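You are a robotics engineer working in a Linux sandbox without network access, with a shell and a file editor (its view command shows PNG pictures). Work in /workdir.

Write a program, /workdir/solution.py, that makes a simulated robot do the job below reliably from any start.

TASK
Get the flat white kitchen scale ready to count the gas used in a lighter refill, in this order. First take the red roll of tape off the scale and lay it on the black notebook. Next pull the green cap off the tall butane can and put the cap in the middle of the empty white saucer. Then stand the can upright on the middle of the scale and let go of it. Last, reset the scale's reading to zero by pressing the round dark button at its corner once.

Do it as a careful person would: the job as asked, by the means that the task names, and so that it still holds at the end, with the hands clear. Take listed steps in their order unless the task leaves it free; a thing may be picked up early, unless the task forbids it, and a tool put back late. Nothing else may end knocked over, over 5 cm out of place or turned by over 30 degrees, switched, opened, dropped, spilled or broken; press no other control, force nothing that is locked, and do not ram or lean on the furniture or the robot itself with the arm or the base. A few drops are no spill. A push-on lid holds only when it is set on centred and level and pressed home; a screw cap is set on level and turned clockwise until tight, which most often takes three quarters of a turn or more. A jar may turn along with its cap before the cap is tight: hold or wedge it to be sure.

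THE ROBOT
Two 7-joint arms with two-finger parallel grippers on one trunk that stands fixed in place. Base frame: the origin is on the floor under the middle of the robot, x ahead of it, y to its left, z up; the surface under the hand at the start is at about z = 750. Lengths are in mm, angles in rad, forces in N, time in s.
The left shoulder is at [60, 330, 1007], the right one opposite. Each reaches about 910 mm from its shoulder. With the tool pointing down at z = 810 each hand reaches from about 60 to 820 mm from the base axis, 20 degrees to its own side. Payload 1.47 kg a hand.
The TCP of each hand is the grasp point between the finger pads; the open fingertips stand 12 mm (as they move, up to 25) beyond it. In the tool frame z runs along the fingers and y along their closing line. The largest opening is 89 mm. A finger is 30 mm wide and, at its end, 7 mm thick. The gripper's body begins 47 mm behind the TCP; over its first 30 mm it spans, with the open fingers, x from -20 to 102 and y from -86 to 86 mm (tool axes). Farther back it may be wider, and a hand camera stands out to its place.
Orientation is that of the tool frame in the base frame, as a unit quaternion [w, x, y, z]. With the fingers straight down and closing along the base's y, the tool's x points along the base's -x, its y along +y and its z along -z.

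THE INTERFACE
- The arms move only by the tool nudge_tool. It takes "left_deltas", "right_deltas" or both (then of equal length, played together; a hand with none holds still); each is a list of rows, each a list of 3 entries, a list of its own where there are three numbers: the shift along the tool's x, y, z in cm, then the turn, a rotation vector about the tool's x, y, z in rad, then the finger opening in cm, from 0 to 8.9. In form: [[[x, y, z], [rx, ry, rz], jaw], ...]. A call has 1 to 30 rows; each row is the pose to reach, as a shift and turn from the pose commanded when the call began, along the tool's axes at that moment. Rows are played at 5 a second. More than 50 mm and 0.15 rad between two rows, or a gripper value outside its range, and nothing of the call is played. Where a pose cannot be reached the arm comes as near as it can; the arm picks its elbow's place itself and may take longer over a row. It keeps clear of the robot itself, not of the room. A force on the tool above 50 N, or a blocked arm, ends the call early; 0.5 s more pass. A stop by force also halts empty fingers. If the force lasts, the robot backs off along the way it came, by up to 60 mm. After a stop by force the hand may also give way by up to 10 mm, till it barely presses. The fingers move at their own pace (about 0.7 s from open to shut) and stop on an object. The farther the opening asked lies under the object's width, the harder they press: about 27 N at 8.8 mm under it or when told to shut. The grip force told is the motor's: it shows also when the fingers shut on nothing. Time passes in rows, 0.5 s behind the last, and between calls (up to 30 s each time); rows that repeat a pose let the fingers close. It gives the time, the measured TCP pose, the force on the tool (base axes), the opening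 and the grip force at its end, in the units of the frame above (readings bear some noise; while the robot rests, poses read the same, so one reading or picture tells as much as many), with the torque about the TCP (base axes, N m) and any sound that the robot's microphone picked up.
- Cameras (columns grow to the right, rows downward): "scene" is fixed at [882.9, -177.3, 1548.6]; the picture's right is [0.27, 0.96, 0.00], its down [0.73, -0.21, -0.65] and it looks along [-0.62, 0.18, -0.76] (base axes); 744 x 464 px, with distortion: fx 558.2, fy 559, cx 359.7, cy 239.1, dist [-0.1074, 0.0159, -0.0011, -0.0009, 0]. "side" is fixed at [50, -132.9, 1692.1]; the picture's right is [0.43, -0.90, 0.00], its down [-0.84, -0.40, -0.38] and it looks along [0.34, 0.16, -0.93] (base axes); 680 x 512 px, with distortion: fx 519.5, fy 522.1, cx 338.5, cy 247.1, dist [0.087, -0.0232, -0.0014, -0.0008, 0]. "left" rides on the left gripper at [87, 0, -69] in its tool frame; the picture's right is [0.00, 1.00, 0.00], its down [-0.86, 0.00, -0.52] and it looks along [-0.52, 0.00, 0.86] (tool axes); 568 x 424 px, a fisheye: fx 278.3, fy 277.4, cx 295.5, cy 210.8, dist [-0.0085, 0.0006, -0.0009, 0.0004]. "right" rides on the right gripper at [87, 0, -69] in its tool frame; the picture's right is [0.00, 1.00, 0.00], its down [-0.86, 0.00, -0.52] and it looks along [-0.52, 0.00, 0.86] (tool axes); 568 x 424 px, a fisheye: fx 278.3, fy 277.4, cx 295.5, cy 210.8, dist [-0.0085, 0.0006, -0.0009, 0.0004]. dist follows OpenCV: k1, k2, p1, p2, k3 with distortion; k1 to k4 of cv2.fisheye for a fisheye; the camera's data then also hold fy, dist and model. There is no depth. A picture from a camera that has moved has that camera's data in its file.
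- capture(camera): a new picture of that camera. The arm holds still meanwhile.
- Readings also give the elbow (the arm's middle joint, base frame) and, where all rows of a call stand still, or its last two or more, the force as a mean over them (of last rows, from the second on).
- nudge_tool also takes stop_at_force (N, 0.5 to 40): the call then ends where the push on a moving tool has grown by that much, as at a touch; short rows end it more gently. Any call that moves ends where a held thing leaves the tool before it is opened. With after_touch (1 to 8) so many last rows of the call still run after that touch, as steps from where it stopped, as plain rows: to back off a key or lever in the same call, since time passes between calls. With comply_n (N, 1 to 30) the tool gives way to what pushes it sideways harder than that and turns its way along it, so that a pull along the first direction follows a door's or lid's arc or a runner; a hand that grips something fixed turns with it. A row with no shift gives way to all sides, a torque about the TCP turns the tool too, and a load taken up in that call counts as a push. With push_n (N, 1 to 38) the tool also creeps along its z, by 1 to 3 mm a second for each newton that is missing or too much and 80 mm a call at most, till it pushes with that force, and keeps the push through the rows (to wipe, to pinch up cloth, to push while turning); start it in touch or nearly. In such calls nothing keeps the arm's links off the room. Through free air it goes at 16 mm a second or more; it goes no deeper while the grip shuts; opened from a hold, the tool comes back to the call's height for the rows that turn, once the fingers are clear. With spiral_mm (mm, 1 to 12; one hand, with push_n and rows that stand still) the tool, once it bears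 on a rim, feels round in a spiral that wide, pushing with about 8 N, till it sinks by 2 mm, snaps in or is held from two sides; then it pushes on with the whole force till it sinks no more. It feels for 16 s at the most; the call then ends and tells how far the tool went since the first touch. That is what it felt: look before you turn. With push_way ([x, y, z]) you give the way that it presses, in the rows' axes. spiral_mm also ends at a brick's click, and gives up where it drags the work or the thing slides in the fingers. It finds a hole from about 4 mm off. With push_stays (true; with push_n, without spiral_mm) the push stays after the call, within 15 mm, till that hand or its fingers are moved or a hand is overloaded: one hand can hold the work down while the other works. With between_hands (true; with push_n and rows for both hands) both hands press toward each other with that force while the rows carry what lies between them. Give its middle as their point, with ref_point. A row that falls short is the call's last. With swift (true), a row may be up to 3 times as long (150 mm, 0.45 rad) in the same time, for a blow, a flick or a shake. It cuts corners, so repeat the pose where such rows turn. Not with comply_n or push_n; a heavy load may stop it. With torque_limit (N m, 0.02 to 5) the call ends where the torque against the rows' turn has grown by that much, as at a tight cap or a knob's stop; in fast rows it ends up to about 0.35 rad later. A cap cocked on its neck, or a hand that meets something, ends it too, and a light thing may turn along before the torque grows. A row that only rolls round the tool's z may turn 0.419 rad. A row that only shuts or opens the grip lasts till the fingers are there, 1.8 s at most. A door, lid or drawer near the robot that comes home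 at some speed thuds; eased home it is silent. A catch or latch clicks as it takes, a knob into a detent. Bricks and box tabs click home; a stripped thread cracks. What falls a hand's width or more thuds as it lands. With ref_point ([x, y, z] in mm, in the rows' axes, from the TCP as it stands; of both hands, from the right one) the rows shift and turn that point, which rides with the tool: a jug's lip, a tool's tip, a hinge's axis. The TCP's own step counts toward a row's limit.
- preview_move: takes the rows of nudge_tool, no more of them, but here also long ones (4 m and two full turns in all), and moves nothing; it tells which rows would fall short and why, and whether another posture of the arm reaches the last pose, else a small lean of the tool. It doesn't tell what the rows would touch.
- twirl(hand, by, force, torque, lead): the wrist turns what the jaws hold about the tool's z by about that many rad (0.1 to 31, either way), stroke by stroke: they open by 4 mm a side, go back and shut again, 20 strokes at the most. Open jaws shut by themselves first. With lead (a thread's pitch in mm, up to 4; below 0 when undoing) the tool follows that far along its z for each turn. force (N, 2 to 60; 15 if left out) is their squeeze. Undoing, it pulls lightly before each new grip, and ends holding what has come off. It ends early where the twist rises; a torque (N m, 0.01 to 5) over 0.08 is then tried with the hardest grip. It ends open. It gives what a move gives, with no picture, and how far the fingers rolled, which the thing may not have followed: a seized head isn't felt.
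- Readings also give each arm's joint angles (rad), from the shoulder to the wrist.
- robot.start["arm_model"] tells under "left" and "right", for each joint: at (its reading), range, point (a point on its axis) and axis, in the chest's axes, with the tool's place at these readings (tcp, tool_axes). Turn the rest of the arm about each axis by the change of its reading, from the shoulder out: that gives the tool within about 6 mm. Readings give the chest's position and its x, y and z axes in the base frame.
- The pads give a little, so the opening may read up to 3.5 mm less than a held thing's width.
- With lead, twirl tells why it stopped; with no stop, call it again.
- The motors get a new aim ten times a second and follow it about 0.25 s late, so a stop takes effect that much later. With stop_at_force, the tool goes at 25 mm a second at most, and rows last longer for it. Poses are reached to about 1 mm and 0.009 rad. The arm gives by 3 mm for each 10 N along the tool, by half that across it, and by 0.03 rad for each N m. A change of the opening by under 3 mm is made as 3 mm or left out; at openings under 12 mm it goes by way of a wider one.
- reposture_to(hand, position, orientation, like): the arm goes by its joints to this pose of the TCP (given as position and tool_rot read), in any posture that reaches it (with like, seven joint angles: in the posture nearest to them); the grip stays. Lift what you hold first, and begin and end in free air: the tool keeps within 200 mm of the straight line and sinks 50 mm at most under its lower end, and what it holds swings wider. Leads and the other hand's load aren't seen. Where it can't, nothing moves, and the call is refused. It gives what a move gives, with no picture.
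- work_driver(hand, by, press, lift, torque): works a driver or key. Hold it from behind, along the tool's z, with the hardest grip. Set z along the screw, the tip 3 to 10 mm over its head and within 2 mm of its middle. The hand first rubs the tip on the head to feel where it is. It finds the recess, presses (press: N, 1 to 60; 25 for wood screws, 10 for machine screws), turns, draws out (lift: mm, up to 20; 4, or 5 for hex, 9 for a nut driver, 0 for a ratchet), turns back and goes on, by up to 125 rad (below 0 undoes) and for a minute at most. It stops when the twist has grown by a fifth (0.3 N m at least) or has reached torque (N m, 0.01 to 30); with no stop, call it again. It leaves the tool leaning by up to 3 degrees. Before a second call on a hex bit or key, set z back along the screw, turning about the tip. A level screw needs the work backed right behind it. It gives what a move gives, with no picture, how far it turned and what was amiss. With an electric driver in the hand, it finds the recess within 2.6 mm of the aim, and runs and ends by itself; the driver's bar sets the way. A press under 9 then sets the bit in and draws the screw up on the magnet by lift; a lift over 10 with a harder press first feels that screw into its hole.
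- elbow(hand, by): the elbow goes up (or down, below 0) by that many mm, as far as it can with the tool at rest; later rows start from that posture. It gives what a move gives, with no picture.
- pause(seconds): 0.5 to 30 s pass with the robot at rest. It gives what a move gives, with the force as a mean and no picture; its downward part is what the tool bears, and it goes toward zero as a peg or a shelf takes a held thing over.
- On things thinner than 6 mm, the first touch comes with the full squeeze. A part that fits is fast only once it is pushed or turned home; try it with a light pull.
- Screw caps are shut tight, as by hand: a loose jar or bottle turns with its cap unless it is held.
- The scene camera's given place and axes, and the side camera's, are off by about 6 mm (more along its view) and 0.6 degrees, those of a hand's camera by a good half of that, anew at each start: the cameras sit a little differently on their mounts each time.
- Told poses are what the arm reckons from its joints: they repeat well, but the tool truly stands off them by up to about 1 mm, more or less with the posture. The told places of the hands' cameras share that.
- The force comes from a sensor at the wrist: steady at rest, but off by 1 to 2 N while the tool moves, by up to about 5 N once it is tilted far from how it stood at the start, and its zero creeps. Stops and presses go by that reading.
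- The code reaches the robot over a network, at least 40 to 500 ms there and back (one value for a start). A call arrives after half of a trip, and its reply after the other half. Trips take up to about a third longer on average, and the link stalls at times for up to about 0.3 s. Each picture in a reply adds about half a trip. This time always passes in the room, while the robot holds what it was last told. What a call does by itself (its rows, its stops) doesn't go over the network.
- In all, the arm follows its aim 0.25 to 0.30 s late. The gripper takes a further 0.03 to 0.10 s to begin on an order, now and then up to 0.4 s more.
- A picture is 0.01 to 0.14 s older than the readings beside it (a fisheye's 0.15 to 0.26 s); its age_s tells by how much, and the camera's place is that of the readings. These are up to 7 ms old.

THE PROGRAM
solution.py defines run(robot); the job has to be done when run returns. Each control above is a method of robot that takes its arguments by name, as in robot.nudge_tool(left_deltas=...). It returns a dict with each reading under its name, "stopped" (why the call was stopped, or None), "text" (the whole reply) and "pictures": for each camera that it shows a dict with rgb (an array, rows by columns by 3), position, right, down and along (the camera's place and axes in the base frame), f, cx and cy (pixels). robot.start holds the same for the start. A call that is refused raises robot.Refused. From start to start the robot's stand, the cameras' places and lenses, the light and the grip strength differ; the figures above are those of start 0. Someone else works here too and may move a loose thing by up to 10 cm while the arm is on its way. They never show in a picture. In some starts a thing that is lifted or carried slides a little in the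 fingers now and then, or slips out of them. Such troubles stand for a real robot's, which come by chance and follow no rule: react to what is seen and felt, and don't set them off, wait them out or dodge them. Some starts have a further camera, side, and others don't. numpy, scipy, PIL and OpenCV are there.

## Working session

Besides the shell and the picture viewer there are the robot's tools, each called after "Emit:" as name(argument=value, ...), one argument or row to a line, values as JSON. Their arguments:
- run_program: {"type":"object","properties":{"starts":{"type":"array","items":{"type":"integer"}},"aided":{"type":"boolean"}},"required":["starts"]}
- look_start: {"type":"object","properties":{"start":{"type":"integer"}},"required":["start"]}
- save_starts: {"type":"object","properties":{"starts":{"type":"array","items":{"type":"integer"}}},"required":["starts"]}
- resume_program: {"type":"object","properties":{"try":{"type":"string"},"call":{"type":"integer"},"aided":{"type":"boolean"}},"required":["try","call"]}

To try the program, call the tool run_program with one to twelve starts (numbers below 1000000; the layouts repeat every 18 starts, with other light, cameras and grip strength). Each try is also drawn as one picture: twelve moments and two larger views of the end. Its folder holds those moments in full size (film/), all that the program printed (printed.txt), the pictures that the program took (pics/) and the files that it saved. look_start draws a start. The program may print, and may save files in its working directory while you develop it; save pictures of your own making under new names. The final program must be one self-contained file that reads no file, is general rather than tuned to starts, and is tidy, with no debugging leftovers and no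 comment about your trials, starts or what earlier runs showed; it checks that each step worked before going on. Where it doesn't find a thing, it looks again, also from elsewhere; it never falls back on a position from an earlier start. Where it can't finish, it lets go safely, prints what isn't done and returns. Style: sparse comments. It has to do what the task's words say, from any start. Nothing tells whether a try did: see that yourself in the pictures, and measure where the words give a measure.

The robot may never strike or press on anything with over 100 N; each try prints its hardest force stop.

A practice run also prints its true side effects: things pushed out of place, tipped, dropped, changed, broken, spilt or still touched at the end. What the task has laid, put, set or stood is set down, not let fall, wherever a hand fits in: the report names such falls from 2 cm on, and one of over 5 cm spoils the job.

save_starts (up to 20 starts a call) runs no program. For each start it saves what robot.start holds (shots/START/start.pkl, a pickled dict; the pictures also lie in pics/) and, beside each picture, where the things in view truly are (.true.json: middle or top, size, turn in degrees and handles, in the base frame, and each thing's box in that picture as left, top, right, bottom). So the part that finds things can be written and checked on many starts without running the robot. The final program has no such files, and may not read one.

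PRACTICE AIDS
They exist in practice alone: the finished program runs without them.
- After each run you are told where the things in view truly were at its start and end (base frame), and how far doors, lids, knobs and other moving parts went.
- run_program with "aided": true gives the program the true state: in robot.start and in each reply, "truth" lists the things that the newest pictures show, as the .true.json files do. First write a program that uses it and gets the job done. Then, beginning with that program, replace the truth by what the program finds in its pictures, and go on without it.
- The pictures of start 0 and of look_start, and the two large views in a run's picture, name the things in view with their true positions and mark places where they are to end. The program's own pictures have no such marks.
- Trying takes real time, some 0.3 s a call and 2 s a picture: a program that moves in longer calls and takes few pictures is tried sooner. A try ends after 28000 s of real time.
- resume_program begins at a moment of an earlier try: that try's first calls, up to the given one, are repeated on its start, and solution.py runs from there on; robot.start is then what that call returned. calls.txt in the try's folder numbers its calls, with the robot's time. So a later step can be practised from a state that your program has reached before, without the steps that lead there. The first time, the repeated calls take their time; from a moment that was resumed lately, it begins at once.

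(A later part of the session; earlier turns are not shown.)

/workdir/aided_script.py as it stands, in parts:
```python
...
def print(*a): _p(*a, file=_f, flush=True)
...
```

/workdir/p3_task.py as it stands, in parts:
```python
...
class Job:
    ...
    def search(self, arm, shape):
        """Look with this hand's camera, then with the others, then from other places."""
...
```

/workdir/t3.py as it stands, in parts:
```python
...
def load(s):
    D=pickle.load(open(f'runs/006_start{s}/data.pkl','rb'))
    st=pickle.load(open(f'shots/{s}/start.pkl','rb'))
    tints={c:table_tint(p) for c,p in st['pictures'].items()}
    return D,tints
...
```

View /workdir/runs/008_start12/film.png

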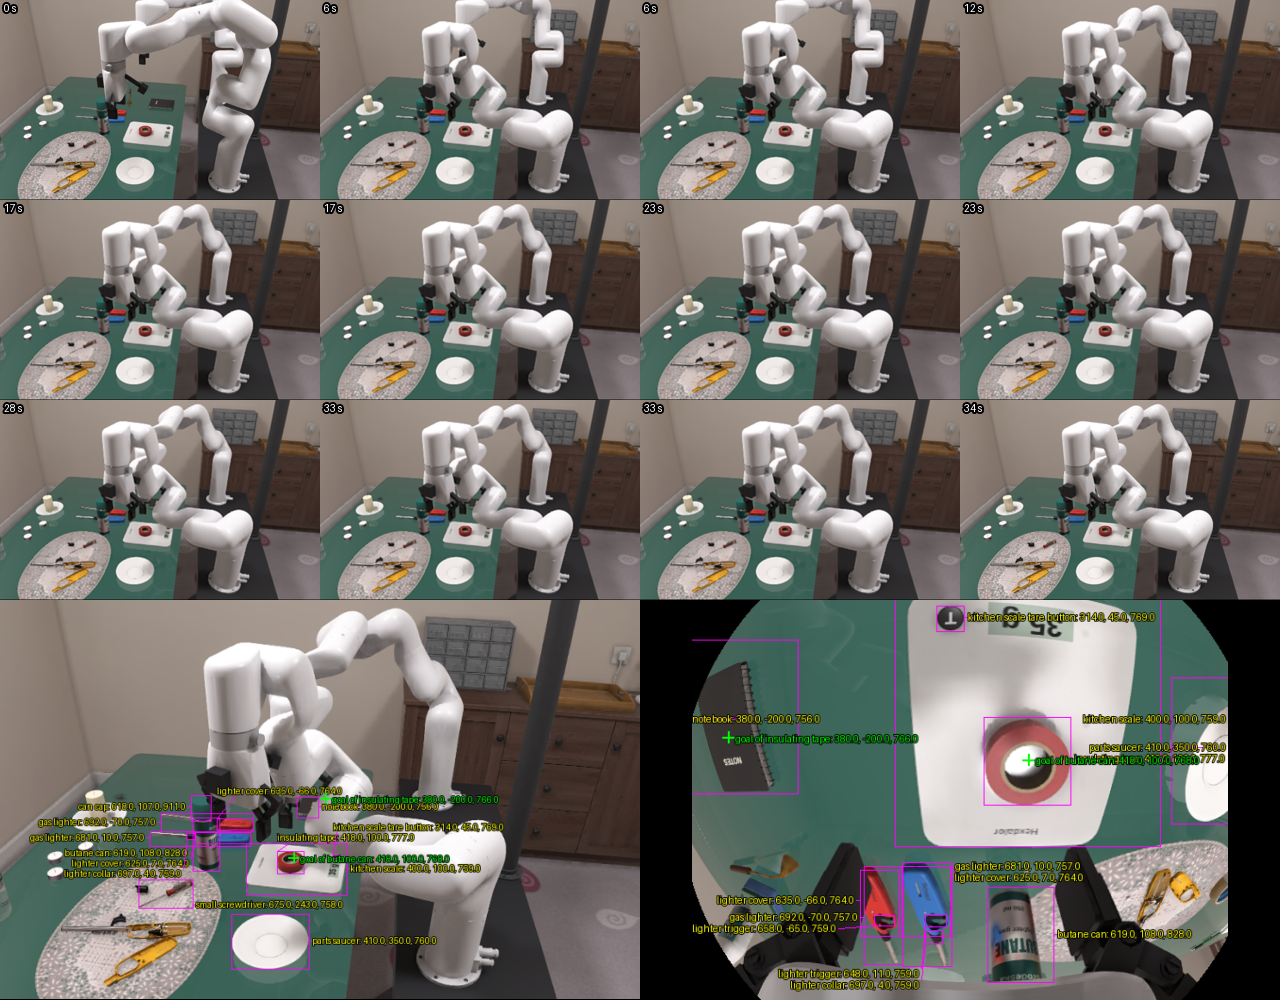

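```bash
cd /workdir && python - <<'E'
import pickle,numpy as np
np.set_printoptions(suppress=True,precision=2,linewidth=200)
for h,side in(('left',1),('right',-1)):
    R=[]
    for s in range(38):
        st=pickle.load(open(f'/workdir/shots/{s}/start.pkl','rb'))
        p=st[h+'_position'];q=st[h+'_joint angles']
        b=np.degrees(np.arctan2(p[1]-330*side,p[0]-60))
        R.append([s,b+180+side*np.degrees(q[6]+np.pi),*q,*p])
    R=np.array(R); print(h,R[:,1].round()); print(R[:,2:].min(0),R[:,2:].max(0))
E
for s in 2 3 4 6 10 11; do grep "^#.*rows" runs/008_start$s/log.txt | python -c "
import sys,re,numpy as np
np.set_printoptions(suppress=True,precision=1,linewidth=200)
Q={'left':[],'right':[]}
for l in sys.stdin:
    Q[l.split()[2]].append([float(x) for x in re.search(r' q \[([^]]*)\]',l).group(1).split()])
print($s,*[f'{h} {np.min(q,0)} {np.max(q,0)}' for h,q in Q.items()])
"; done
```

```text
left [185. 208. 191. 190. 206. 193. 187. 211. 206. 190. 215. 212. 525. 211. 208. 211. 199. 208. 184. 203. 196. 185. 196. 210. 189. 195. 188. 190. 198. 185. 215. 203. 201. 193. 192. 200. 188. 198.]
[  -1.01   -0.89   -0.83    1.9    -0.57    1.31   -2.76  317.2   120.5  1041.8 ] [   1.48   -0.25    0.82    2.23    0.29    1.83    2.85  464.6   342.7  1147.1 ]
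right [170. 176. 174. 168. 174. 170. 157. 180. 173. 167. 169. 180. 163. 173. 174. 175. 176. 177. 160. 178. 164. 160. 177. 173. 173. 175. 177. 173. 177. 171. 177. 176. 178. 175. 170. 180. 172. 176.]
[   0.12   -0.61   -1.18    1.61   -0.42    1.3    -2.62  358.   -217.3  1040.1 ] [   1.78    0.13    0.42    2.14    0.      1.62   -2.41  507.4   -51.4  1144.7 ]
2 left [-0.  -0.5 -0.2  1.3 -0.1  0.4 -0.2] [0.4 0.6 0.2 2.7 0.  1.4 1.9] right [ 0.6 -0.7 -1.3  1.8 -0.6  0.5 -3.1] [ 1.5  0.9  0.1  2.7  2.2  1.7 -1. ]
3 left [ 0.1 -0.5 -0.1  1.1 -0.2  0.5 -0.1] [0.5 0.7 0.2 2.7 0.  1.4 1.9] right [ 0.3 -0.6 -0.8  1.9 -0.4  0.5 -2.9] [ 1.2  0.7  0.2  2.8  2.1  1.6 -1. ]
4 left [-0.  -0.5 -0.4  1.4 -0.2  0.5 -0.3] [ 0.5  0.5  0.1  2.7 -0.   1.4  1.9] right [ 0.2 -0.4 -0.4  1.6 -0.2  0.5 -2.7] [ 1.1  0.9  0.5  2.7  1.9  1.5 -1. ]
6 left [ 0.2 -0.4 -0.3  1.1 -0.1  0.5 -0.1] [ 0.6  0.7  0.1  2.6 -0.   1.4  1.9] right [ 0.5 -0.7 -1.2  1.9 -0.6  0.5 -2.8] [ 1.6  0.8  0.   2.8  2.2  1.7 -1. ]
10 left [ 0.2 -0.5 -0.6  1.4 -0.3  0.5 -0.3] [ 0.7  0.5 -0.1  2.7  0.1  1.4  1.8] right [ 0.6 -0.5 -1.1  1.6 -0.4  0.5 -2.7] [ 1.4  0.9  0.1  2.7  2.1  1.6 -1. ]
11 left [ 0.2 -0.5 -0.5  1.3 -0.3  0.5 -0.2] [ 0.8  0.6 -0.1  2.7  0.1  1.4  1.8] right [-0.1 -0.4 -0.1  1.7 -0.2  0.5 -2.9] [ 0.7  0.8  0.8  2.8  1.9  1.5 -1. ]
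```

```bash
cd /workdir && ls && wc -l p*.py && cat p1_vision.py
```

```text
__pycache__
aided_script.py
build.sh
cal.py
cal2.py
cal3.py
cam0.py
kin.py
lg.sh
mont.py
p1_vision.py
p2_move.py
p3_task.py
p9_dev.py
pics
rm.py
runs
shots
solution.py
start0
t1.py
t2.py
t3.py
t4.py
t5.py
t6.py
t7.py
t8.py
tab.py
v
vt.py
  328 p1_vision.py
  158 p2_move.py
  346 p3_task.py
   44 p9_dev.py
  876 total
"""Clear the scale, uncap the butane can, stand it on the scale and tare."""
import cv2
import numpy as np
from scipy.spatial.transform import Rotation

UP = np.array([0.0, 0.0, 1.0])
TABLE = 750.0
WORK_MIDDLE, WORK_SPAN = (530.0, 30.0), (300.0, 570.0)
SCALE_HALF, SCALE_HEIGHT = (110.0, 85.0), 18.0
PAN, DISPLAY, BUTTON = (18.0, 0.0), (-86.0, 0.0), (-86.0, -55.0)
BOOK_HALF, BOOK_HEIGHT = (70.0, 46.5), 13.0
SAUCER_R, SAUCER_HEIGHT, SAUCER_FLOOR = 75.0, 20.0, 6.0
TAPE_R, TAPE_HEIGHT = 31.0, 19.0
CAP_R, CAP_HEIGHT = 25.8, 40.0
CAN_R, CAN_LABEL, CAN_RIM = 26.0, (19.0, 96.5), 140.0
BUTTON_R, BUTTON_HEIGHT = 9.0, 3.0

OPEN, HIGH, CARRY, SIDE_DIP = 89.0, 1010.0, TABLE + 30, 6.0
CAN_GRIP, REACH_DOWN, MATCH, TRIES = 100.0, 650.0, 0.5, 5


# ---------------------------------------------------------------- seeing

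def ramp(value, zero, one):
    return np.clip((value - zero) / (one - zero), 0, 1)


def grid(*axes):
    return np.stack(np.meshgrid(*axes, indexing="ij"), -1).reshape(-1, len(axes))


def place(pose, points):
    """Base-frame positions of points given in the frame of pose = (x, y, z, yaw)."""
    pose, points = np.asarray(pose, float), np.asarray(points, float)
    c, s = np.cos(pose[..., 3]), np.sin(pose[..., 3])
    x, y = points[..., 0], points[..., 1]
    z = points[..., 2] if points.shape[-1] == 3 else 0 * x
    return np.stack([pose[..., 0] + c * x - s * y, pose[..., 1] + s * x + c * y,
                     pose[..., 2] + z], -1)


def project(pic, points):
    axes = np.array([pic["right"], pic["down"], pic["along"]])
    x, y, z = np.moveaxis((points - pic["position"]) @ axes.T, -1, 0)
    k, r = pic["dist"], np.hypot(x, y) + 1e-9
    angle = np.arctan2(r, z)
    if pic["model"] == "fisheye":
        gain = angle * np.polyval([k[3], k[2], k[1], k[0], 1], angle * angle) / r
        u, v, ahead = x * gain, y * gain, angle < 1.6
    else:
        x, y = x / np.maximum(z, 1), y / np.maximum(z, 1)
        r2 = x * x + y * y
        gain = 1 + k[0] * r2 + k[1] * r2 * r2
        u = x * gain + 2 * k[2] * x * y + k[3] * (r2 + 2 * x * x)
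        v = y * gain + 2 * k[3] * x * y + k[2] * (r2 + 2 * y * y)
        ahead = angle < 0.9
    pixels = np.stack([pic["f"] * u + pic["cx"], pic["fy"] * v + pic["cy"]], -1)
    return np.where(ahead[..., None], pixels, -1000).astype(np.float32)


def sample(image, pixels):
    return cv2.remap(image, pixels, None, cv2.INTER_LINEAR)


def log_colour(rgb):
    r, g, b = np.moveaxis(np.log(cv2.GaussianBlur(rgb.astype(np.float32), (0, 0), 1.2) + 4), -1, 0)
    return r - g, b - g, g


def table_tint(pic):
    """The table's colour in this camera, as the reference for all other colours."""
    spots = grid(np.arange(300.0, 800, 8), np.arange(-450.0, 550, 8), [TABLE])
    pixels = project(pic, spots[None])
    a, b, g = (sample(channel, pixels)[0] for channel in log_colour(pic["rgb"]))
    a, b = a[g > 3.3], b[g > 3.3]
    green = a < np.percentile(a, 15) + 0.12
    return np.median(a[green]), np.median(b[green])


class View:
    """A picture with its colour classes and edge directions."""

    def __init__(self, pic, tint, hidden=()):
        self.pic, self.eye = pic, np.array(pic["position"], float)
        a, b, g = log_colour(pic["rgb"])
        a, b = a - np.float32(tint[0]), b - np.float32(tint[1])
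        self.clear = np.ones(g.shape, np.float32)
        if pic["model"] == "fisheye":
            rows, cols = np.indices(g.shape)
            self.clear[np.hypot(cols - pic["cx"], rows - pic["cy"]) > 1.03 * pic["f"]] = 0
        for solid in hidden:
            pixels = project(pic, solid)
            pixels = pixels[pixels[:, 0] > -1000].astype(np.int32)
            if len(pixels):
                cv2.fillConvexPoly(self.clear, cv2.convexHull(pixels), 0)
        table = (np.abs(a) < 0.15) & (np.abs(b) < 0.1) & (self.clear > 0)
        level = np.median(g[table] if table.sum() > 500 else g)
        g = g - level
        grey = ramp(a, 0.2, 0.35) * ramp(a, 1.0, 0.85)
        self.colour = {
            "green": ramp(a, 0.35, 0.2) * ramp(np.abs(b), 0.3, 0.2),
            "white": grey * ramp(g, 0.0, 0.3),
            "black": grey * ramp(g, 0.5, 0.2),
            "red": ramp(a, 0.8, 1.05) * ramp(b, -0.35, -0.15),
            "teal": ramp(b - 0.2 * a, 0.01, 0.06) * ramp(a, 0.42, 0.3) * ramp(b, 0.35, 0.22),
        }
        image = pic["rgb"].astype(np.float32) * np.float32(100 / np.exp(level))
        self.edges = [self.edge_map(image, blur) for blur in (1.0, 2.0)]

    @staticmethod
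    def edge_map(image, blur):
        image = cv2.GaussianBlur(image, (0, 0), blur)
        gx, gy = (cv2.Sobel(image, cv2.CV_32F, i, 1 - i, scale=blur / 8) for i in (1, 0))
        xx, yy, xy = (cv2.GaussianBlur((p * q).sum(-1), (0, 0), blur)
                      for p, q in ((gx, gx), (gy, gy), (gx, gy)))
        size = int(4 * blur) + 1
        strength = cv2.dilate(xx + yy, np.ones((size, size), np.uint8)) + 6
        return np.dstack([(yy - xx) / strength, -2 * xy / strength])

    def mean(self, values, pixels):
        seen = sample(self.clear, pixels)
        return (values * seen).sum(1) / np.maximum(seen.sum(1), 0.6 * seen.shape[1])

    def score(self, shape, poses, rough=False):
        """How well the shape at each pose matches the picture's colours and edges, up to 1."""
        lines, patches = shape.model(poses, self.eye)
        colour = 1.0
        for name, wanted, points in patches:
            pixels = project(self.pic, points)
            share = sample(self.colour[name], pixels)
            colour = colour * self.mean(share if wanted else 1 - share, pixels)
        colour = colour ** (2 / len(patches))
        if rough and not shape.faint:
            return colour
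        pixels = [project(self.pic, line) for line in lines]
        step = np.hstack([np.gradient(p, axis=1) for p in pixels])
        pixels = np.hstack(pixels)
        turn = 2 * np.arctan2(step[..., 1], step[..., 0])
        edge = sample(self.edges[rough], pixels)
        along = edge[..., 0] * np.cos(turn) + edge[..., 1] * np.sin(turn)
        return 0.7 * self.mean(along, pixels) + 0.3 * colour

    def polish(self, shape, pose, free_z):
        sight = pose[:3] + UP * shape.height - self.eye
        depth = np.append(sight / np.linalg.norm(sight), 0)
        side = np.cross(depth[:3], [0.3, 0.2, 1.0])
        side /= np.linalg.norm(side)
        ways = [np.append(side, 0), np.append(np.cross(side, depth[:3]), 0), 2 * depth]
        ways = ways if free_z else [[1, 0, 0, 0], [0, 1, 0, 0]]
        ways = np.array(ways + [[0, 0, 0, 0.012]] * (len(shape.yaws) > 1))
        moves = grid(*[np.arange(-2, 3)] * len(ways)) @ ways
        for step in (3, 2, 1, 1, 0.4):
            poses = pose + step * moves
            scores = self.score(shape, poses)
            pose = poses[scores.argmax()]
        return scores.max(), pose

    def fit(self, shape, near=None, span=130.0, heights=(TABLE,), free_z=False):
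        """Best (score, pose) of the shape near a pose, or anywhere within reach."""
        middle, spans, step = WORK_MIDDLE, WORK_SPAN, shape.step
        found = []
        if near is not None:
            middle, spans = near[:2], (span, span)
            if shape.faint:
                step = min(step, max(2, np.linalg.norm(near[:3] + UP * shape.height - self.eye) / 50))
            if free_z or near[2] in heights:
                found.append(self.polish(shape, near, free_z))
        xs, ys = (m + np.arange(-(s // step), s // step + 1) * step for m, s in zip(middle, spans))
        poses = grid(xs, ys, heights, shape.yaws)
        scores = np.concatenate([self.score(shape, poses[i:i + 4000], True)
                                 for i in range(0, len(poses), 4000)])
        for _ in range(6):
            pose = poses[scores.argmax()]
            found.append(self.polish(shape, pose, free_z))
            scores[np.linalg.norm(poses - pose, axis=1) < 2.5 * step] = -1
        return max(found, key=lambda item: item[0])

    def patch(self, scale, middle, half):
        """Grey top view of a part of the scale at 2 px a mm, and the share of it in sight."""
        xs, ys = (m + np.arange(-h, h, 0.5) for m, h in zip(middle, half))
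        points = place(scale, grid(xs, ys, [SCALE_HEIGHT])).reshape(len(xs), len(ys), 3)
        pixels = project(self.pic, points)
        return sample(self.pic["rgb"], pixels).mean(-1) + 1, sample(self.clear, pixels).mean()

    def button_contrast(self, scale):
        grey, share = self.patch(scale, BUTTON, (12, 12))
        return (1 - np.percentile(grey, 15) / np.percentile(grey, 85)) * (share > 0.9)

    def shows_zero(self, scale):
        """Whether the display reads "0 g", told by the width of its text; None if illegible."""
        grey, share = self.patch(scale, DISPLAY, (9, 29))
        grey = cv2.GaussianBlur(grey, (0, 0), 1)
        paper = cv2.morphologyEx(grey, cv2.MORPH_CLOSE, np.ones((1, 17)), borderType=cv2.BORDER_REPLICATE)
        ink = np.percentile(1 - grey / paper, 85, axis=0)
        if share < 0.99 or ink.max() < 0.08:
            return None
        ends = np.abs(np.flatnonzero(ink > 0.35 * ink.max())[[0, -1]] / 2 - 29)
        if ends.max() > 20:
            return False
        return True if ends.min() > 10 else None


class Plate:
    """A level plate with rounded corners, of one colour, on the green table."""
    faint, step = False, 10.0

    def __init__(self, name, colour, half, corner, height, floor):
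        self.name, self.colour, self.height, self.floor = name, colour, height, floor
        self.half, self.corner = np.array(half), corner
        self.yaws = [0.0] if corner == max(half) else np.radians(np.arange(-90, 90, 10))
        self.rim, self.inner, self.outer = (self.outline(grow, count)
                                            for grow, count in ((0, 80), (-10, 20), (12, 20)))

    def outline(self, grow, count):
        angle = np.radians(np.arange(0.5, 362, 1.0))
        way = np.c_[np.cos(angle), np.sin(angle)]
        radius = max(self.corner + grow, 0)
        curve = np.sign(way) * (self.half + grow - radius) + way * radius
        run = np.append(0, np.cumsum(np.linalg.norm(np.diff(curve, axis=0), axis=1)))
        at = np.linspace(0, run[-1], count, endpoint=False)
        return np.c_[np.interp(at, run, curve[:, 0]), np.interp(at, run, curve[:, 1]),
                     np.full(count, self.height)]

    def outside(self, pose, spot):
        """How far a place lies outside the outline; below zero inside."""
        offset = np.abs(place([0, 0, 0, -pose[3]], spot[:2] - pose[:2])[:2]) - self.half + self.corner
        return np.linalg.norm(np.maximum(offset, 0)) + min(offset.max(), 0) - self.corner

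    def model(self, poses, eye):
        rim, inner, outer = (place(poses[:, None], p) for p in (self.rim, self.inner, self.outer))
        return [rim], [(self.colour, True, inner), (self.colour, False, outer)]


class Round:
    """An upright round thing, drawn as the camera would see it."""
    faint, step, yaws = True, 5.0, [0.0]

    def __init__(self, name, radius, height, draw):
        self.name, self.radius, self.height, self.draw = name, radius, height, draw

    def model(self, poses, eye):
        sight = eye[:2] - poses[:, :2]
        frame = np.c_[poses[:, :3], np.arctan2(sight[:, 1], sight[:, 0])][:, None]
        limb = np.arccos(np.minimum(self.radius / (np.linalg.norm(sight, axis=1) + 1), 0.9))[:, None]

        def points(r, h, angle):
            angle = angle + 0 * limb
            return place(frame, np.stack(np.broadcast_arrays(r * np.cos(angle), r * np.sin(angle), h), -1))

        def ring(r, h, n=24):
            return points(r, h, np.linspace(0, 2 * np.pi, n, endpoint=False))

        def front(r, h, n=10):
            return points(r, h, 0.8 * limb * np.linspace(-1, 1, n))

        def back(r, h, n=10):
            return points(r, h, np.pi + (np.pi - limb) * np.linspace(-1, 1, n))

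        def sides(r, low, high, n):
            return [points(r, np.linspace(low, high, n), sign * limb) for sign in (-1, 1)]

        return self.draw(ring, front, back, sides)


class Fingers:
    """The outline of the open fingers as their own hand's camera sees it."""
    faint, step, height, yaws = True, 1.5, 0.0, [0.0]

    def __init__(self, axes, opening):
        gap = opening / 2 + 0.65
        edges = [((14, gap + 7.6, 8), (15.3, gap + 8.1, -22), 8), ((15, gap + 1.5, 11), (15, gap + 5.5, 11), 3),
                 ((11, gap, 12), (-11, gap, 12), 8), ((-15.2, gap, 8), (-15.4, gap, -22), 8)]
        self.lines = [np.linspace(a, b, count) * [1, sign, 1] @ axes.T
                      for a, b, count in edges for sign in (-1, 1)]
        self.pads = grid([-8, 8], [-gap, gap], [-15, 5]) @ axes.T

    def model(self, poses, eye):
        at = poses[:, None, :3]
        return [at + line for line in self.lines], [("green", False, at + self.pads)]


def draw_tape(ring, front, back, sides):
    r, h = TAPE_R, TAPE_HEIGHT
    around = np.hstack([back(r + 6, h), front(r + 6, 0, 6)])
    return ([ring(r, h, 32), ring(20.5, h), front(r, 0, 12)],
            [("red", True, ring(26, h, 16)), ("red", False, around), ("red", False, ring(12, h, 8))])


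def draw_cap(ring, front, back, sides):
    r, h = CAP_R, CAP_HEIGHT
    return ([back(r - 1.2, h, 20), front(r, 0, 14)] + sides(r, 5, h - 5, 4),
            [("teal", True, np.hstack([ring(18, h, 8), front(r, h / 2, 6)])),
             ("teal", False, np.hstack([back(r + 7, h), front(r + 7, 0, 6)]))])


def can_drawing(capped, whole):
    """The can with or without its cap; if not whole, only what shows above the fingers."""
    def draw(ring, front, back, sides):
        lines = [front(CAN_R, h, 12) for h in (*CAN_LABEL[not whole:], CAN_RIM - 4.3, CAN_RIM)]
        lines += sides(CAN_R, 10 if whole else 100, 130, 12 if whole else 4)
        label = np.hstack([front(CAN_R, h, 5) for h in (28, 45, 90)])
        patches = [("green", False, label)] * whole
        if capped:
            top = CAN_RIM + CAP_HEIGHT
            lines += [ring(CAP_R - 1.4, top, 28)] + sides(CAP_R, CAN_RIM + 3, top - 5, 6)
            patches += [("teal", True, ring(18, top, 8)), ("green", True, front(CAP_R, top - 10, 6))]
        else:
            lines += [back(14, 156, 12), front(14, 152.5, 10)] + sides(1.7, 160, 168, 3)
            patches += [("green", False, front(21, 147)), ("green", False, ring(8, 156, 8))]
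        return lines, patches
    return draw


def draw_button(ring, front, back, sides):
    return ([back(BUTTON_R, BUTTON_HEIGHT, 12), front(BUTTON_R, 0, 12)],
            [("white", True, ring(BUTTON_R + 7, 0, 12))])


SCALE = Plate("scale", "white", SCALE_HALF, 20.0, SCALE_HEIGHT - 2, SCALE_HEIGHT)
BOOK = Plate("notebook", "black", BOOK_HALF, 4.0, BOOK_HEIGHT, BOOK_HEIGHT)
SAUCER = Plate("saucer", "white", (SAUCER_R, SAUCER_R), SAUCER_R, SAUCER_HEIGHT, SAUCER_FLOOR)
TAPE = Round("tape", TAPE_R, TAPE_HEIGHT, draw_tape)
CAP = Round("cap", CAP_R, CAP_HEIGHT, draw_cap)
KEY = Round("button", BUTTON_R, BUTTON_HEIGHT, draw_button)
CAPPED_CAN, OPEN_CAN, CAPPED_TOP, OPEN_TOP = (Round("can", CAN_R, CAN_RIM, can_drawing(capped, whole))
                                              for whole in (True, False) for capped in (True, False))
```

```bash
cd /workdir && cat p2_move.py
```

```text
# ---------------------------------------------------------------- moving

class Stuck(Exception):
    """A step cannot be finished."""


def apart(a, b):
    return np.linalg.norm(np.subtract(a[:2], b[:2]))


def toward(a, b, most):
    """The level step from a to b, cut to a length."""
    return np.append(np.subtract(b[:2], a[:2]), 0) * min(1, most / (apart(a, b) + 1e-9))


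def tool_axes(heading, dip):
    """Axes of a hand that points toward heading and down by dip (degrees), its camera on top."""
    h, d = np.radians([heading, dip])
    z = np.array([np.cos(h) * np.cos(d), np.sin(h) * np.cos(d), -np.sin(d)])
    x = np.array([np.cos(h) * np.sin(d), np.sin(h) * np.sin(d), np.cos(d)])
    return np.c_[x, np.cross(z, x), z]


def tip_reach(opening):
    return np.interp(opening, [0, 30, 60, 89], [24, 23, 19.5, 12])


def box(*ranges):
    return grid(*(np.linspace(low, high, 3) for low, high in ranges))


def clearance(points, tcp, heading):
    """Least distance of points from a hand that points down, taken as a few boxes."""
    boxes = np.array([[(-15, 15), (-53, 53), (-47, 22)], [(-20, 102), (-86, 86), (-77, -47)],
                      [(-40, 110), (-60, 60), (-250, -77)], [(-70, 0), (-35, 35), (-180, -115)]])
    local = ((points - tcp) @ tool_axes(heading, 90))[:, None]
    gaps = np.maximum(boxes[..., 0] - local, local - boxes[..., 1])
    return (np.linalg.norm(np.maximum(gaps, 0), axis=-1) + np.minimum(gaps.max(-1), 0)).min()


class Camera:
    def __init__(self, robot, name):
        self.robot, self.name = robot, name
        self.tint = table_tint(robot.start["pictures"][name])

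    def view(self, pic):
        return View(pic, self.tint)

    def look(self):
        return self.view(self.robot.capture(camera=self.name)["pictures"][self.name])


class Arm(Camera):
    def __init__(self, robot, name, readings):
        super().__init__(robot, name)
        self.readings, self.side = readings, 1 if name == "left" else -1
        self.shoulder = np.add(robot.start["chest position"], [60, 330 * self.side, 0])
        self.jaw, self.load, self.heading = OPEN, None, 180.0
        self.read_angles()
        self.mount = self.find_mount(robot.start["pictures"][name])

    @property
    def tcp(self):
        return np.array(self.readings[self.name + "_position"], float)

    @property
    def axes(self):
        return Rotation.from_quat(np.roll(self.readings[self.name + "_tool_rot"], -1)).as_matrix()

    @property
    def width(self):
        return self.readings[self.name + "_grip_width"]

    def read_angles(self):
        x, y, z = self.axes.T
        self.heading += (np.degrees(np.arctan2(y[0], -y[1])) - self.heading + 180) % 360 - 180
        self.dip = np.degrees(np.arctan2(-z[2], x[2]))

    def bearing(self, spot):
        return np.degrees(np.arctan2(spot[1] - self.shoulder[1], spot[0] - self.shoulder[0]))

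    def find_mount(self, pic):
        """How far the camera sits off its told place, judged by where it sees the fingers."""
        score, pose = View(pic, self.tint).fit(Fingers(self.axes, self.width), np.append(self.tcp, 0), 13,
                                               self.tcp[2] + np.arange(-13, 14, 1.5), True)
        return (self.tcp - pose[:3]) @ self.axes * (score > 0.6)

    def view(self, pic):
        gap, tip = self.width / 2, tip_reach(self.width)
        solids = [box((-38, 38), (-55, 55), (-110, -66))]
        for sign in (-1, 1):
            solids.append(box((-16, 16), (sign * gap, sign * (gap + 11)), (-25, tip + 1)))
            solids.append(box((-19, 19), (sign * (gap + 2), sign * (gap + 42)), (-70, -24)))
        pic = dict(pic, position=pic["position"] + self.axes @ self.mount)
        return View(pic, self.tint, [self.tcp + solid @ self.axes.T for solid in solids])

    def play(self, rows, **stops):
        rows = [[list(shift / 10), list(turn), self.jaw / 10] for shift, turn in rows]
        reply = self.robot.nudge_tool(**{self.name + "_deltas": rows}, **stops)
        self.readings.update(reply)
        return reply

    def move(self, to, heading=None, dip=None, step=35.0, **stops):
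        """Go straight to a pose; False if something stopped the hand or it fell short."""
        goal = np.array([*to[:3], self.heading if heading is None else heading,
                         self.dip if dip is None else dip])
        while True:
            here = np.array([*self.tcp, self.heading, self.dip])
            count = int(max(np.linalg.norm((goal - here)[:3]) / step, np.hypot(*(goal - here)[3:]) / 7)) + 1
            way = np.linspace(here, goal, count + 1)[1:23]
            reply = self.play([((p[:3] - self.tcp) @ self.axes,
                                Rotation.from_matrix(self.axes.T @ tool_axes(*p[3:])).as_rotvec())
                               for p in way], **stops)
            self.heading, self.dip = way[-1, 3:]
            turned = Rotation.from_matrix(self.axes.T @ tool_axes(self.heading, self.dip)).magnitude()
            if turned > 0.04:
                self.read_angles()
            if reply["stopped"] or turned > 0.1 or np.linalg.norm(self.tcp - way[-1, :3]) > 15:
                return False
            if len(way) == count:
                return True

    def shift(self, by, **options):
        return self.move(self.tcp + by, **options)

    def set_jaw(self, opening):
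        self.jaw = opening
        self.play([(np.zeros(3), np.zeros(3))])

    def grip(self, shape):
        self.set_jaw(2 * shape.radius - 12)
        self.load = shape
        return self.holds()

    def holds(self):
        return self.load is not None and abs(self.width - 2 * self.load.radius) < 6

    def let_go(self):
        """Lower a held thing until it rests, open the fingers and draw the hand away."""
        if self.holds():
            lowest = TABLE + (25 if self.dip > 45 else CAN_GRIP - 8)
            self.move([*self.tcp[:2], lowest], step=3, stop_at_force=4)
        self.set_jaw(OPEN)
        self.load = None
        if self.dip > 45:
            self.shift(UP * 60)
        else:
            back = -tool_axes(self.heading, 0)[:, 2]
            self.shift(back * 100 + UP * 15)
            self.shift(back * 50 + UP * 90)

    def press(self, depth, force):
        """Push down to a force and come straight back; True if something clicked."""
        depths = [*np.arange(2, depth, 2), depth - 10, depth - 20]
        reply = self.play([(UP * d, np.zeros(3)) for d in depths], stop_at_force=force, after_touch=2)
        return "click" in reply["text"].partition("heard")[2]
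```

```bash
cd /workdir && cat p3_task.py && cat p9_dev.py && cat build.sh lg.sh
```

```text
# ---------------------------------------------------------------- the job

class Job:
    def __init__(self, robot):
        self.robot, readings = robot, dict(robot.start)
        self.left, self.right = Arm(robot, "left", readings), Arm(robot, "right", readings)
        self.cameras = [self.right, self.left] + [Camera(robot, name) for name in robot.start["pictures"]
                                                  if name not in ("left", "right")]
        self.seen, self.can, self.can_top = {}, CAPPED_CAN, CAPPED_TOP

    def floor(self, spot):
        """Height of the surface under a place."""
        for plate in (SCALE, BOOK, SAUCER):
            if plate.name in self.seen and plate.outside(self.seen[plate.name], spot) < 0:
                return TABLE + plate.floor
        return TABLE

    def match(self, view, shape, near):
        if isinstance(shape, Plate):
            return view.fit(shape, near)
        loose = view.fit(shape, near, heights=(TABLE + 2, TABLE + 16), free_z=True)
        resting = view.fit(shape, loose[1], 25, (self.floor(loose[1]),))
        return resting if resting[0] > loose[0] - 0.08 else loose

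    def spot(self, view, shape):
        """The thing's pose in this view, or None; the last sighting of each thing is kept."""
        last = self.seen.get(shape.name)
        score, pose = self.match(view, shape, last)
        unmoved = last is not None and apart(pose, last) < 6
        if score < MATCH - 0.1 * unmoved:
            if last is not None:
                score, pose = self.match(view, shape, None)
            if score < MATCH:
                return None
        if shape is SCALE:
            turns = [pose, pose + [0, 0, 0, np.pi]]
            pose = max(turns, key=view.button_contrast if last is None else lambda p: np.cos(p[3] - last[3]))
        self.seen[shape.name] = pose
        return pose

    def search(self, arm, shape):
        """Look with this hand's camera, then with the others, then from other places."""
        for camera in sorted(self.cameras, key=lambda camera: camera is not arm):
            if self.spot(camera.look(), shape) is not None:
                return self.seen[shape.name]
        for free in (self.left, self.right):
            if free.load is None and free.dip > 45:
                back = [*free.tcp[:2], max(free.tcp[2], HIGH)]
                free.move(back)
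                for x, y in ((450, 330), (560, 160), (350, 160)):
                    free.move([x, y * free.side, HIGH + 50])
                    pose = self.spot(free.look(), shape)
                    if pose is not None:
                        break
                free.move(back)
                if pose is not None:
                    return pose
        raise Stuck(f"the {shape.name} is not to be found")

    def survey(self):
        views = [camera.view(self.robot.start["pictures"][camera.name]) for camera in self.cameras]
        for shape in (SCALE, BOOK, SAUCER, TAPE, self.can):
            if not any(self.spot(view, shape) is not None for view in views):
                self.search(self.right, shape)
        self.park_left()

    def park_left(self):
        """Keep the left hand high over the saucer, where it has the scale in view."""
        saucer = self.seen[SAUCER.name]
        self.travel(self.left, [saucer[0], saucer[1] + 30, HIGH], self.side_heading(self.seen["can"]) + 360)

    def side_heading(self, spot):
        return self.right.bearing(spot) + 45

    def pan(self):
        return place(self.seen[SCALE.name], [*PAN, SCALE_HEIGHT])

    def can_points(self):
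        angle, height = grid(np.arange(0, 6.2, 0.3), np.arange(20, 181, 20)).T
        return place(self.seen["can"], np.c_[CAN_R * np.cos(angle), CAN_R * np.sin(angle), height])

    def free_heading(self, arm, tcp, tried=()):
        """The heading that keeps a hand pointing down clear of the can, the rims and the button."""
        points = np.vstack([self.can_points(), place(self.seen[SCALE.name], [[*BUTTON, 24]])]
                           + [place(self.seen[plate.name], plate.rim) for plate in (SCALE, BOOK, SAUCER)])
        points = points[(points[:, 2] > tcp[2] - 22) & (np.linalg.norm(points[:, :2] - tcp[:2], axis=1) > 20)]
        headings = arm.heading + np.arange(-360, 361, 10)
        twist = (headings - arm.bearing(tcp) - 180) * arm.side

        def merit(heading):
            repeat = any(abs((heading - old + 90) % 180 - 90) < 35 for old in tried)
            return min(clearance(points, tcp, heading), 28) - 0.05 * abs(heading - arm.heading) - 12 * repeat

        return max(headings[(twist > 25) & (twist < 335)], key=merit)

    def travel(self, arm, to, heading=None, step=35.0):
        """Move a hand that points down, over the top of the can if that stands in the way."""
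        heading = arm.heading if heading is None else heading
        way, can = np.linspace([*arm.tcp, arm.heading], [*to, heading], 20), self.can_points()
        gaps = [clearance(can, p[:3], p[3]) for p in way]
        if min(gaps) < min(20, gaps[0] - 3, gaps[-1] - 3):
            arm.move([*arm.tcp[:2], max(arm.tcp[2], HIGH)], step=step)
            arm.move([*to[:2], max(to[2], HIGH)], heading, step=step)
        return arm.move(to, heading, 90, step)

    def point_down(self, arm):
        if arm.dip < 45:
            arm.move([*arm.tcp[:2], HIGH + 20], dip=90)

    def in_hand(self, arm, shape, below, slack=(-14, 8)):
        """Pose of a thing whose base is about so far below the grip, or None."""
        expected = np.append(arm.tcp - UP * below, 0)
        score, pose = arm.look().fit(shape, expected, 14, expected[2] + np.arange(*slack, 2.0), True)
        return pose if score > MATCH - 0.1 else None

    # ------------------------------------------------------------ tape and cap

    def pick_up(self, arm, shape, grip_height, tried):
        for _ in range(2 * TRIES):
            pose = self.seen[shape.name]
            grip = pose[:3] + UP * grip_height
            self.travel(arm, grip + UP * 40, self.free_heading(arm, grip, tried))
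            if np.linalg.norm((self.search(arm, shape) - pose)[:3]) < 3:
                break
        else:
            return False
        if not arm.move(self.seen[shape.name][:3] + UP * grip_height, stop_at_force=6):
            tried.append(arm.heading)
        else:
            pose = self.spot(arm.look(), shape)
            if pose is not None and apart(pose, arm.tcp) < 7 and arm.grip(shape):
                arm.move([*arm.tcp[:2], CARRY + grip_height], step=10)
                return True
        arm.let_go()
        return False

    def put_down(self, arm, shape, grip_height, plate):
        offset = -UP * grip_height
        for _ in range(2 * TRIES):
            if not arm.holds():
                break
            self.travel(arm, np.append(self.seen[plate.name][:2], CARRY + 2) - offset, step=25)
            if not arm.holds():
                break
            goal, held = self.search(arm, plate), self.in_hand(arm, shape, grip_height)
            if held is not None:
                offset = held[:3] - arm.tcp
            if apart(arm.tcp + offset, goal) < 2.5:
                break
        arm.let_go()
        self.seen[shape.name] = np.append(arm.tcp[:2], [self.floor(arm.tcp), 0])
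        arm.shift(UP * 70)

    def bring(self, arm, shape, grip_height, plate, slack):
        """See to it that a thing lies in the middle of a plate."""
        tried = []
        for _ in range(TRIES):
            if arm.load is shape:
                self.put_down(arm, shape, grip_height, plate)
            if apart(self.search(arm, plate), self.search(arm, shape)) < slack:
                return
            self.point_down(arm)
            self.pick_up(arm, shape, grip_height, tried)
        raise Stuck(f"the {shape.name} could not be put in its place")

    def move_tape(self):
        self.bring(self.right, TAPE, TAPE_HEIGHT + 4, BOOK, 14)

    def move_cap(self):
        for _ in range(TRIES):
            if self.can is OPEN_CAN:
                self.bring(self.left, CAP, CAP_HEIGHT - 12, SAUCER, 8)
                self.park_left()
                return
            self.pull_cap()
        raise Stuck("the cap does not come off")

    def pull_cap(self):
        left = self.left
        if not self.right.holds():
            self.grasp_can()
        can = self.held_can()
        if can is not None and apart(can, left.shoulder) > REACH_DOWN:
            can = self.carry_can(can[:3] + toward(can, self.pan(), 1.3 * (apart(can, left.shoulder) - REACH_DOWN) + 35))
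        if can is not None:
            left.move([*can[:2], can[2] + CAN_RIM + CAP_HEIGHT + 45], self.right.heading + 360)
            can = self.held_can()
        if can is None:
            self.park_left()
            self.right.let_go()
            return
        grip = can[:3] + UP * (CAN_RIM + CAP_HEIGHT - 12)
        left.move(grip + UP * 35)
        if left.move(grip, stop_at_force=6) and left.grip(CAP):
            left.move(grip + UP * 24, step=4)
            left.move(grip + UP * 50, step=13)
            self.can_top = OPEN_TOP
            if self.held_can() is not None:
                self.can = OPEN_CAN
                self.seen[CAP.name] = np.append(can[:2], [TABLE, 0])
                left.shift(toward(left.tcp, self.seen[SAUCER.name], 90), step=25)
                return
            self.can_top = CAPPED_TOP
        left.let_go()

    # ------------------------------------------------------------ can

    def held_can(self):
        can = self.in_hand(self.right, self.can_top, CAN_GRIP, (-42, 30))
        if can is None or not self.right.holds():
            return None
        self.seen["can"] = can
        return can

    def grasp_can(self):
        """Take the can from the side, in short stages with a look before each."""
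        arm = self.right
        for _ in range(TRIES):
            can = self.search(arm, self.can)
            heading = self.side_heading(can)
            back = -tool_axes(heading, 0)[:, 2]
            stage = can[:3] + UP * (CAN_GRIP + 100) + back * 140
            if arm.dip > 45:
                arm.move([*(arm.tcp + stage)[:2] / 2, HIGH], heading)
            arm.move(stage, heading, SIDE_DIP)
            for gap, slack in ((100, 30), (50, 8), (0, 5)):
                last, can = can, self.spot(arm.look(), self.can)
                guard = {"stop_at_force": 5} if gap == 0 else {}
                if can is None or apart(can, last) > slack:
                    break
                if not arm.move(can[:3] + UP * CAN_GRIP + back * gap, **guard):
                    break
            else:
                can = self.in_hand(arm, self.can_top, CAN_GRIP)
                if can is not None and apart(can, arm.tcp) < 9 and arm.grip(self.can):
                    return
            if apart(arm.tcp, stage) > 20:
                arm.let_go()
        raise Stuck("the can could not be gripped")

    def carry_can(self, goal):
        """Carry the can low in short steps, making up for any sliding; None if it is lost."""
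        arm = self.right
        for _ in range(40):
            can = self.held_can()
            if can is None:
                return None
            slid = arm.tcp[2] - can[2] - CAN_GRIP
            on_edge = abs(SCALE.outside(self.seen[SCALE.name], can)) < CAN_R
            if slid > 16 and can[2] < self.floor(can) + 4 and not on_edge:
                arm.set_jaw(OPEN)
                arm.move(can[:3] + UP * CAN_GRIP, stop_at_force=5)
                arm.grip(self.can)
            elif can[2] < CARRY - 5:
                arm.shift(UP * (CARRY - can[2]), step=10)
            elif apart(can, goal) > 2:
                to = arm.tcp + toward(can, goal, 22)
                arm.move(to, self.side_heading(to), step=12)
            else:
                return can
        return None

    def stand_can(self):
        arm = self.right
        for _ in range(TRIES):
            self.search(self.left, SCALE)
            if not arm.holds():
                can = self.search(arm, self.can)
                if apart(can, self.pan()) < 9:
                    return
                self.grasp_can()
            for _ in range(TRIES):
                can = self.carry_can(self.pan())
                self.search(self.left, SCALE)
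                if can is None or apart(can, self.pan()) < 4:
                    break
            arm.let_go()
        raise Stuck("the can could not be stood on the scale")

    # ------------------------------------------------------------ button

    def button(self):
        return place(self.seen[SCALE.name], [*BUTTON, SCALE_HEIGHT])

    def reads_zero(self):
        """Read the display, from other places too if need be; None if it stays illegible."""
        arm = self.right
        for offset in ([0, 0, 200], [50, -40, 230], [0, 60, 260]):
            self.travel(arm, place(self.seen[SCALE.name], np.add([*BUTTON, 0], offset)))
            self.robot.pause(seconds=2)
            view = arm.look()
            scale = self.spot(view, SCALE)
            zero = None if scale is None else view.shows_zero(scale)
            if zero is not None:
                return zero
        return None

    def aim_at_button(self):
        """Bring the shut fingers 25 mm over the button."""
        arm = self.right
        for height in (170, 60) + (60,) * TRIES:
            tcp = self.button() + UP * (BUTTON_HEIGHT + tip_reach(0))
            self.travel(arm, tcp + UP * height, self.free_heading(arm, tcp))
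            view = arm.look()
            if self.spot(view, SCALE) is None:
                self.search(self.left, SCALE)
            score, button = view.fit(KEY, np.append(self.button(), 0), 10, (TABLE + SCALE_HEIGHT,))
            if height < 100 and score > MATCH and apart(button, arm.tcp) < 5:
                return arm.move([*button[:2], tcp[2] + 10])
        return False

    def tare(self):
        arm = self.right
        self.point_down(arm)
        arm.set_jaw(0)
        for force in (8, 18, 32):
            if not self.aim_at_button():
                raise Stuck("the button could not be reached")
            clicked = arm.press(20 + force / 2, force)
            zero = self.reads_zero()
            if clicked and not zero:
                zero = self.reads_zero()
            if zero:
                return
            if clicked or zero is None:
                raise Stuck("the button was pressed, but the display was not seen to read zero")
        raise Stuck("the button does not give")


def run(robot):
    job = Job(robot)
    steps = [("find the things", job.survey),
             ("lay the tape on the notebook", job.move_tape),
             ("put the cap in the saucer", job.move_cap),
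             ("stand the can on the scale", job.stand_can),
             ("zero the scale", job.tare)]
    for index, (_, step) in enumerate(steps):
        try:
            step()
        except (Stuck, robot.Refused) as trouble:
            for arm in (job.left, job.right):
                if arm.load is not None:
                    arm.let_go()
            print(f"Stopped: {trouble}. Not done:", "; ".join(name for name, _ in steps[index:]))
            return
    print("Done: the scale bears the open can and reads zero.")


# ---- development logging (not in the final file)
import functools as _ft, pickle as _pk, traceback as _tb
np.set_printoptions(suppress=True, precision=1, linewidth=250)
_log = open('log.txt', 'w'); _D = []; _T = {}
def _L(*a): print(*a, file=_log, flush=True)
class _Rob:
    def __init__(s, r): s.r, s.start, s.Refused, s.n, s.t = r, r.start, r.Refused, 0, 0; s.truth(r.start)
    def truth(s, r):
        tr = r.get('truth') or []
        if isinstance(tr, dict): tr = tr['things']
        for t in tr:
            o = _T.get(t['name'])
            if t['name'] in ('insulating tape', 'notebook', 'butane can', 'can cap', 'kitchen scale', 'parts saucer') and o and np.abs(np.array(o['centre']) - t['centre']).max() > 1.5:
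                _L('      TRUE', t['name'], t['centre'], t['yaw'], t['tilt'], t['foot_top_z'])
            _T[t['name']] = t
    def __getattr__(s, name):
        def f(**kw):
            r = getattr(s.r, name)(**kw); s.n += 1; s.t = r.get('time_s', s.t); s.truth(r)
            if name == 'nudge_tool':
                h = 'left' if 'left_deltas' in kw else 'right'; rows = kw[h + '_deltas']
                _L(f'#{s.n} t={s.t}', h, len(rows), 'rows jaw', round(rows[-1][2] * 10), {k: v for k, v in kw.items() if 'deltas' not in k} or '', '->', np.array(r[h + '_position']), 'F', np.array(r[h + '_contact_force']), 'w', r[h + '_grip_width'], r[h + '_grip_force'], 'q', np.array(r[h + '_joint angles']), (r['stopped'] or '')[:110], 'HEARD' + r['text'].split('heard')[1][:40].replace('\n', ' ') if 'heard' in r['text'] else '')
            else: _L(f'#{s.n}', name, kw)
            return r
        return f
def _wrap(cls, name, fmt):
    f = getattr(cls, name)
    @_ft.wraps(f)
    def g(self, *a, **k):
        if fmt is None: _L('==', name, *[getattr(x, 'name', x) for x in a])
        r = f(self, *a, **k)
        if fmt is not None: _L('    ', name, *fmt(self, a, r))
        return r
    setattr(cls, name, g)
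_wrap(View, 'fit', lambda s, a, r: (getattr(a[0], 'name', 'fingers'), '%.2f' % r[0], r[1][:3], '%.1f' % np.degrees(r[1][3]) if r[1][3] else ''))
_wrap(View, 'shows_zero', lambda s, a, r: (r,))
_wrap(Job, 'free_heading', lambda s, a, r: (r,))
for _n in 'move_tape move_cap stand_can tare pick_up put_down pull_cap grasp_can carry_can reads_zero aim_at_button'.split(): _wrap(Job, _n, None)
_wrap(Arm, 'let_go', None)
_run = run
def run(robot):
    try: _run(_Rob(robot))
    except Exception: _L(_tb.format_exc()); raise
#!/bin/bash
cd /workdir; if [ "$1" = final ]; then cat p1_vision.py p2_move.py p3_task.py > solution.py; else cat p1_vision.py p2_move.py p3_task.py p9_dev.py > solution.py; fi; python -m py_compile solution.py && wc -l solution.py
#!/bin/bash
# lg.sh rundir from-pattern nlines
sed 's/ q \[[^]]*\]//; s/stopped in row/SIR/; s/ F \[/ F[/; s/capture {.camera.: /cam /; s/  */ /g' /workdir/runs/$1/log.txt | awk -v p="$2" '$0~p{f=1} f' | head -${3:-40} | cut -c1-170
```

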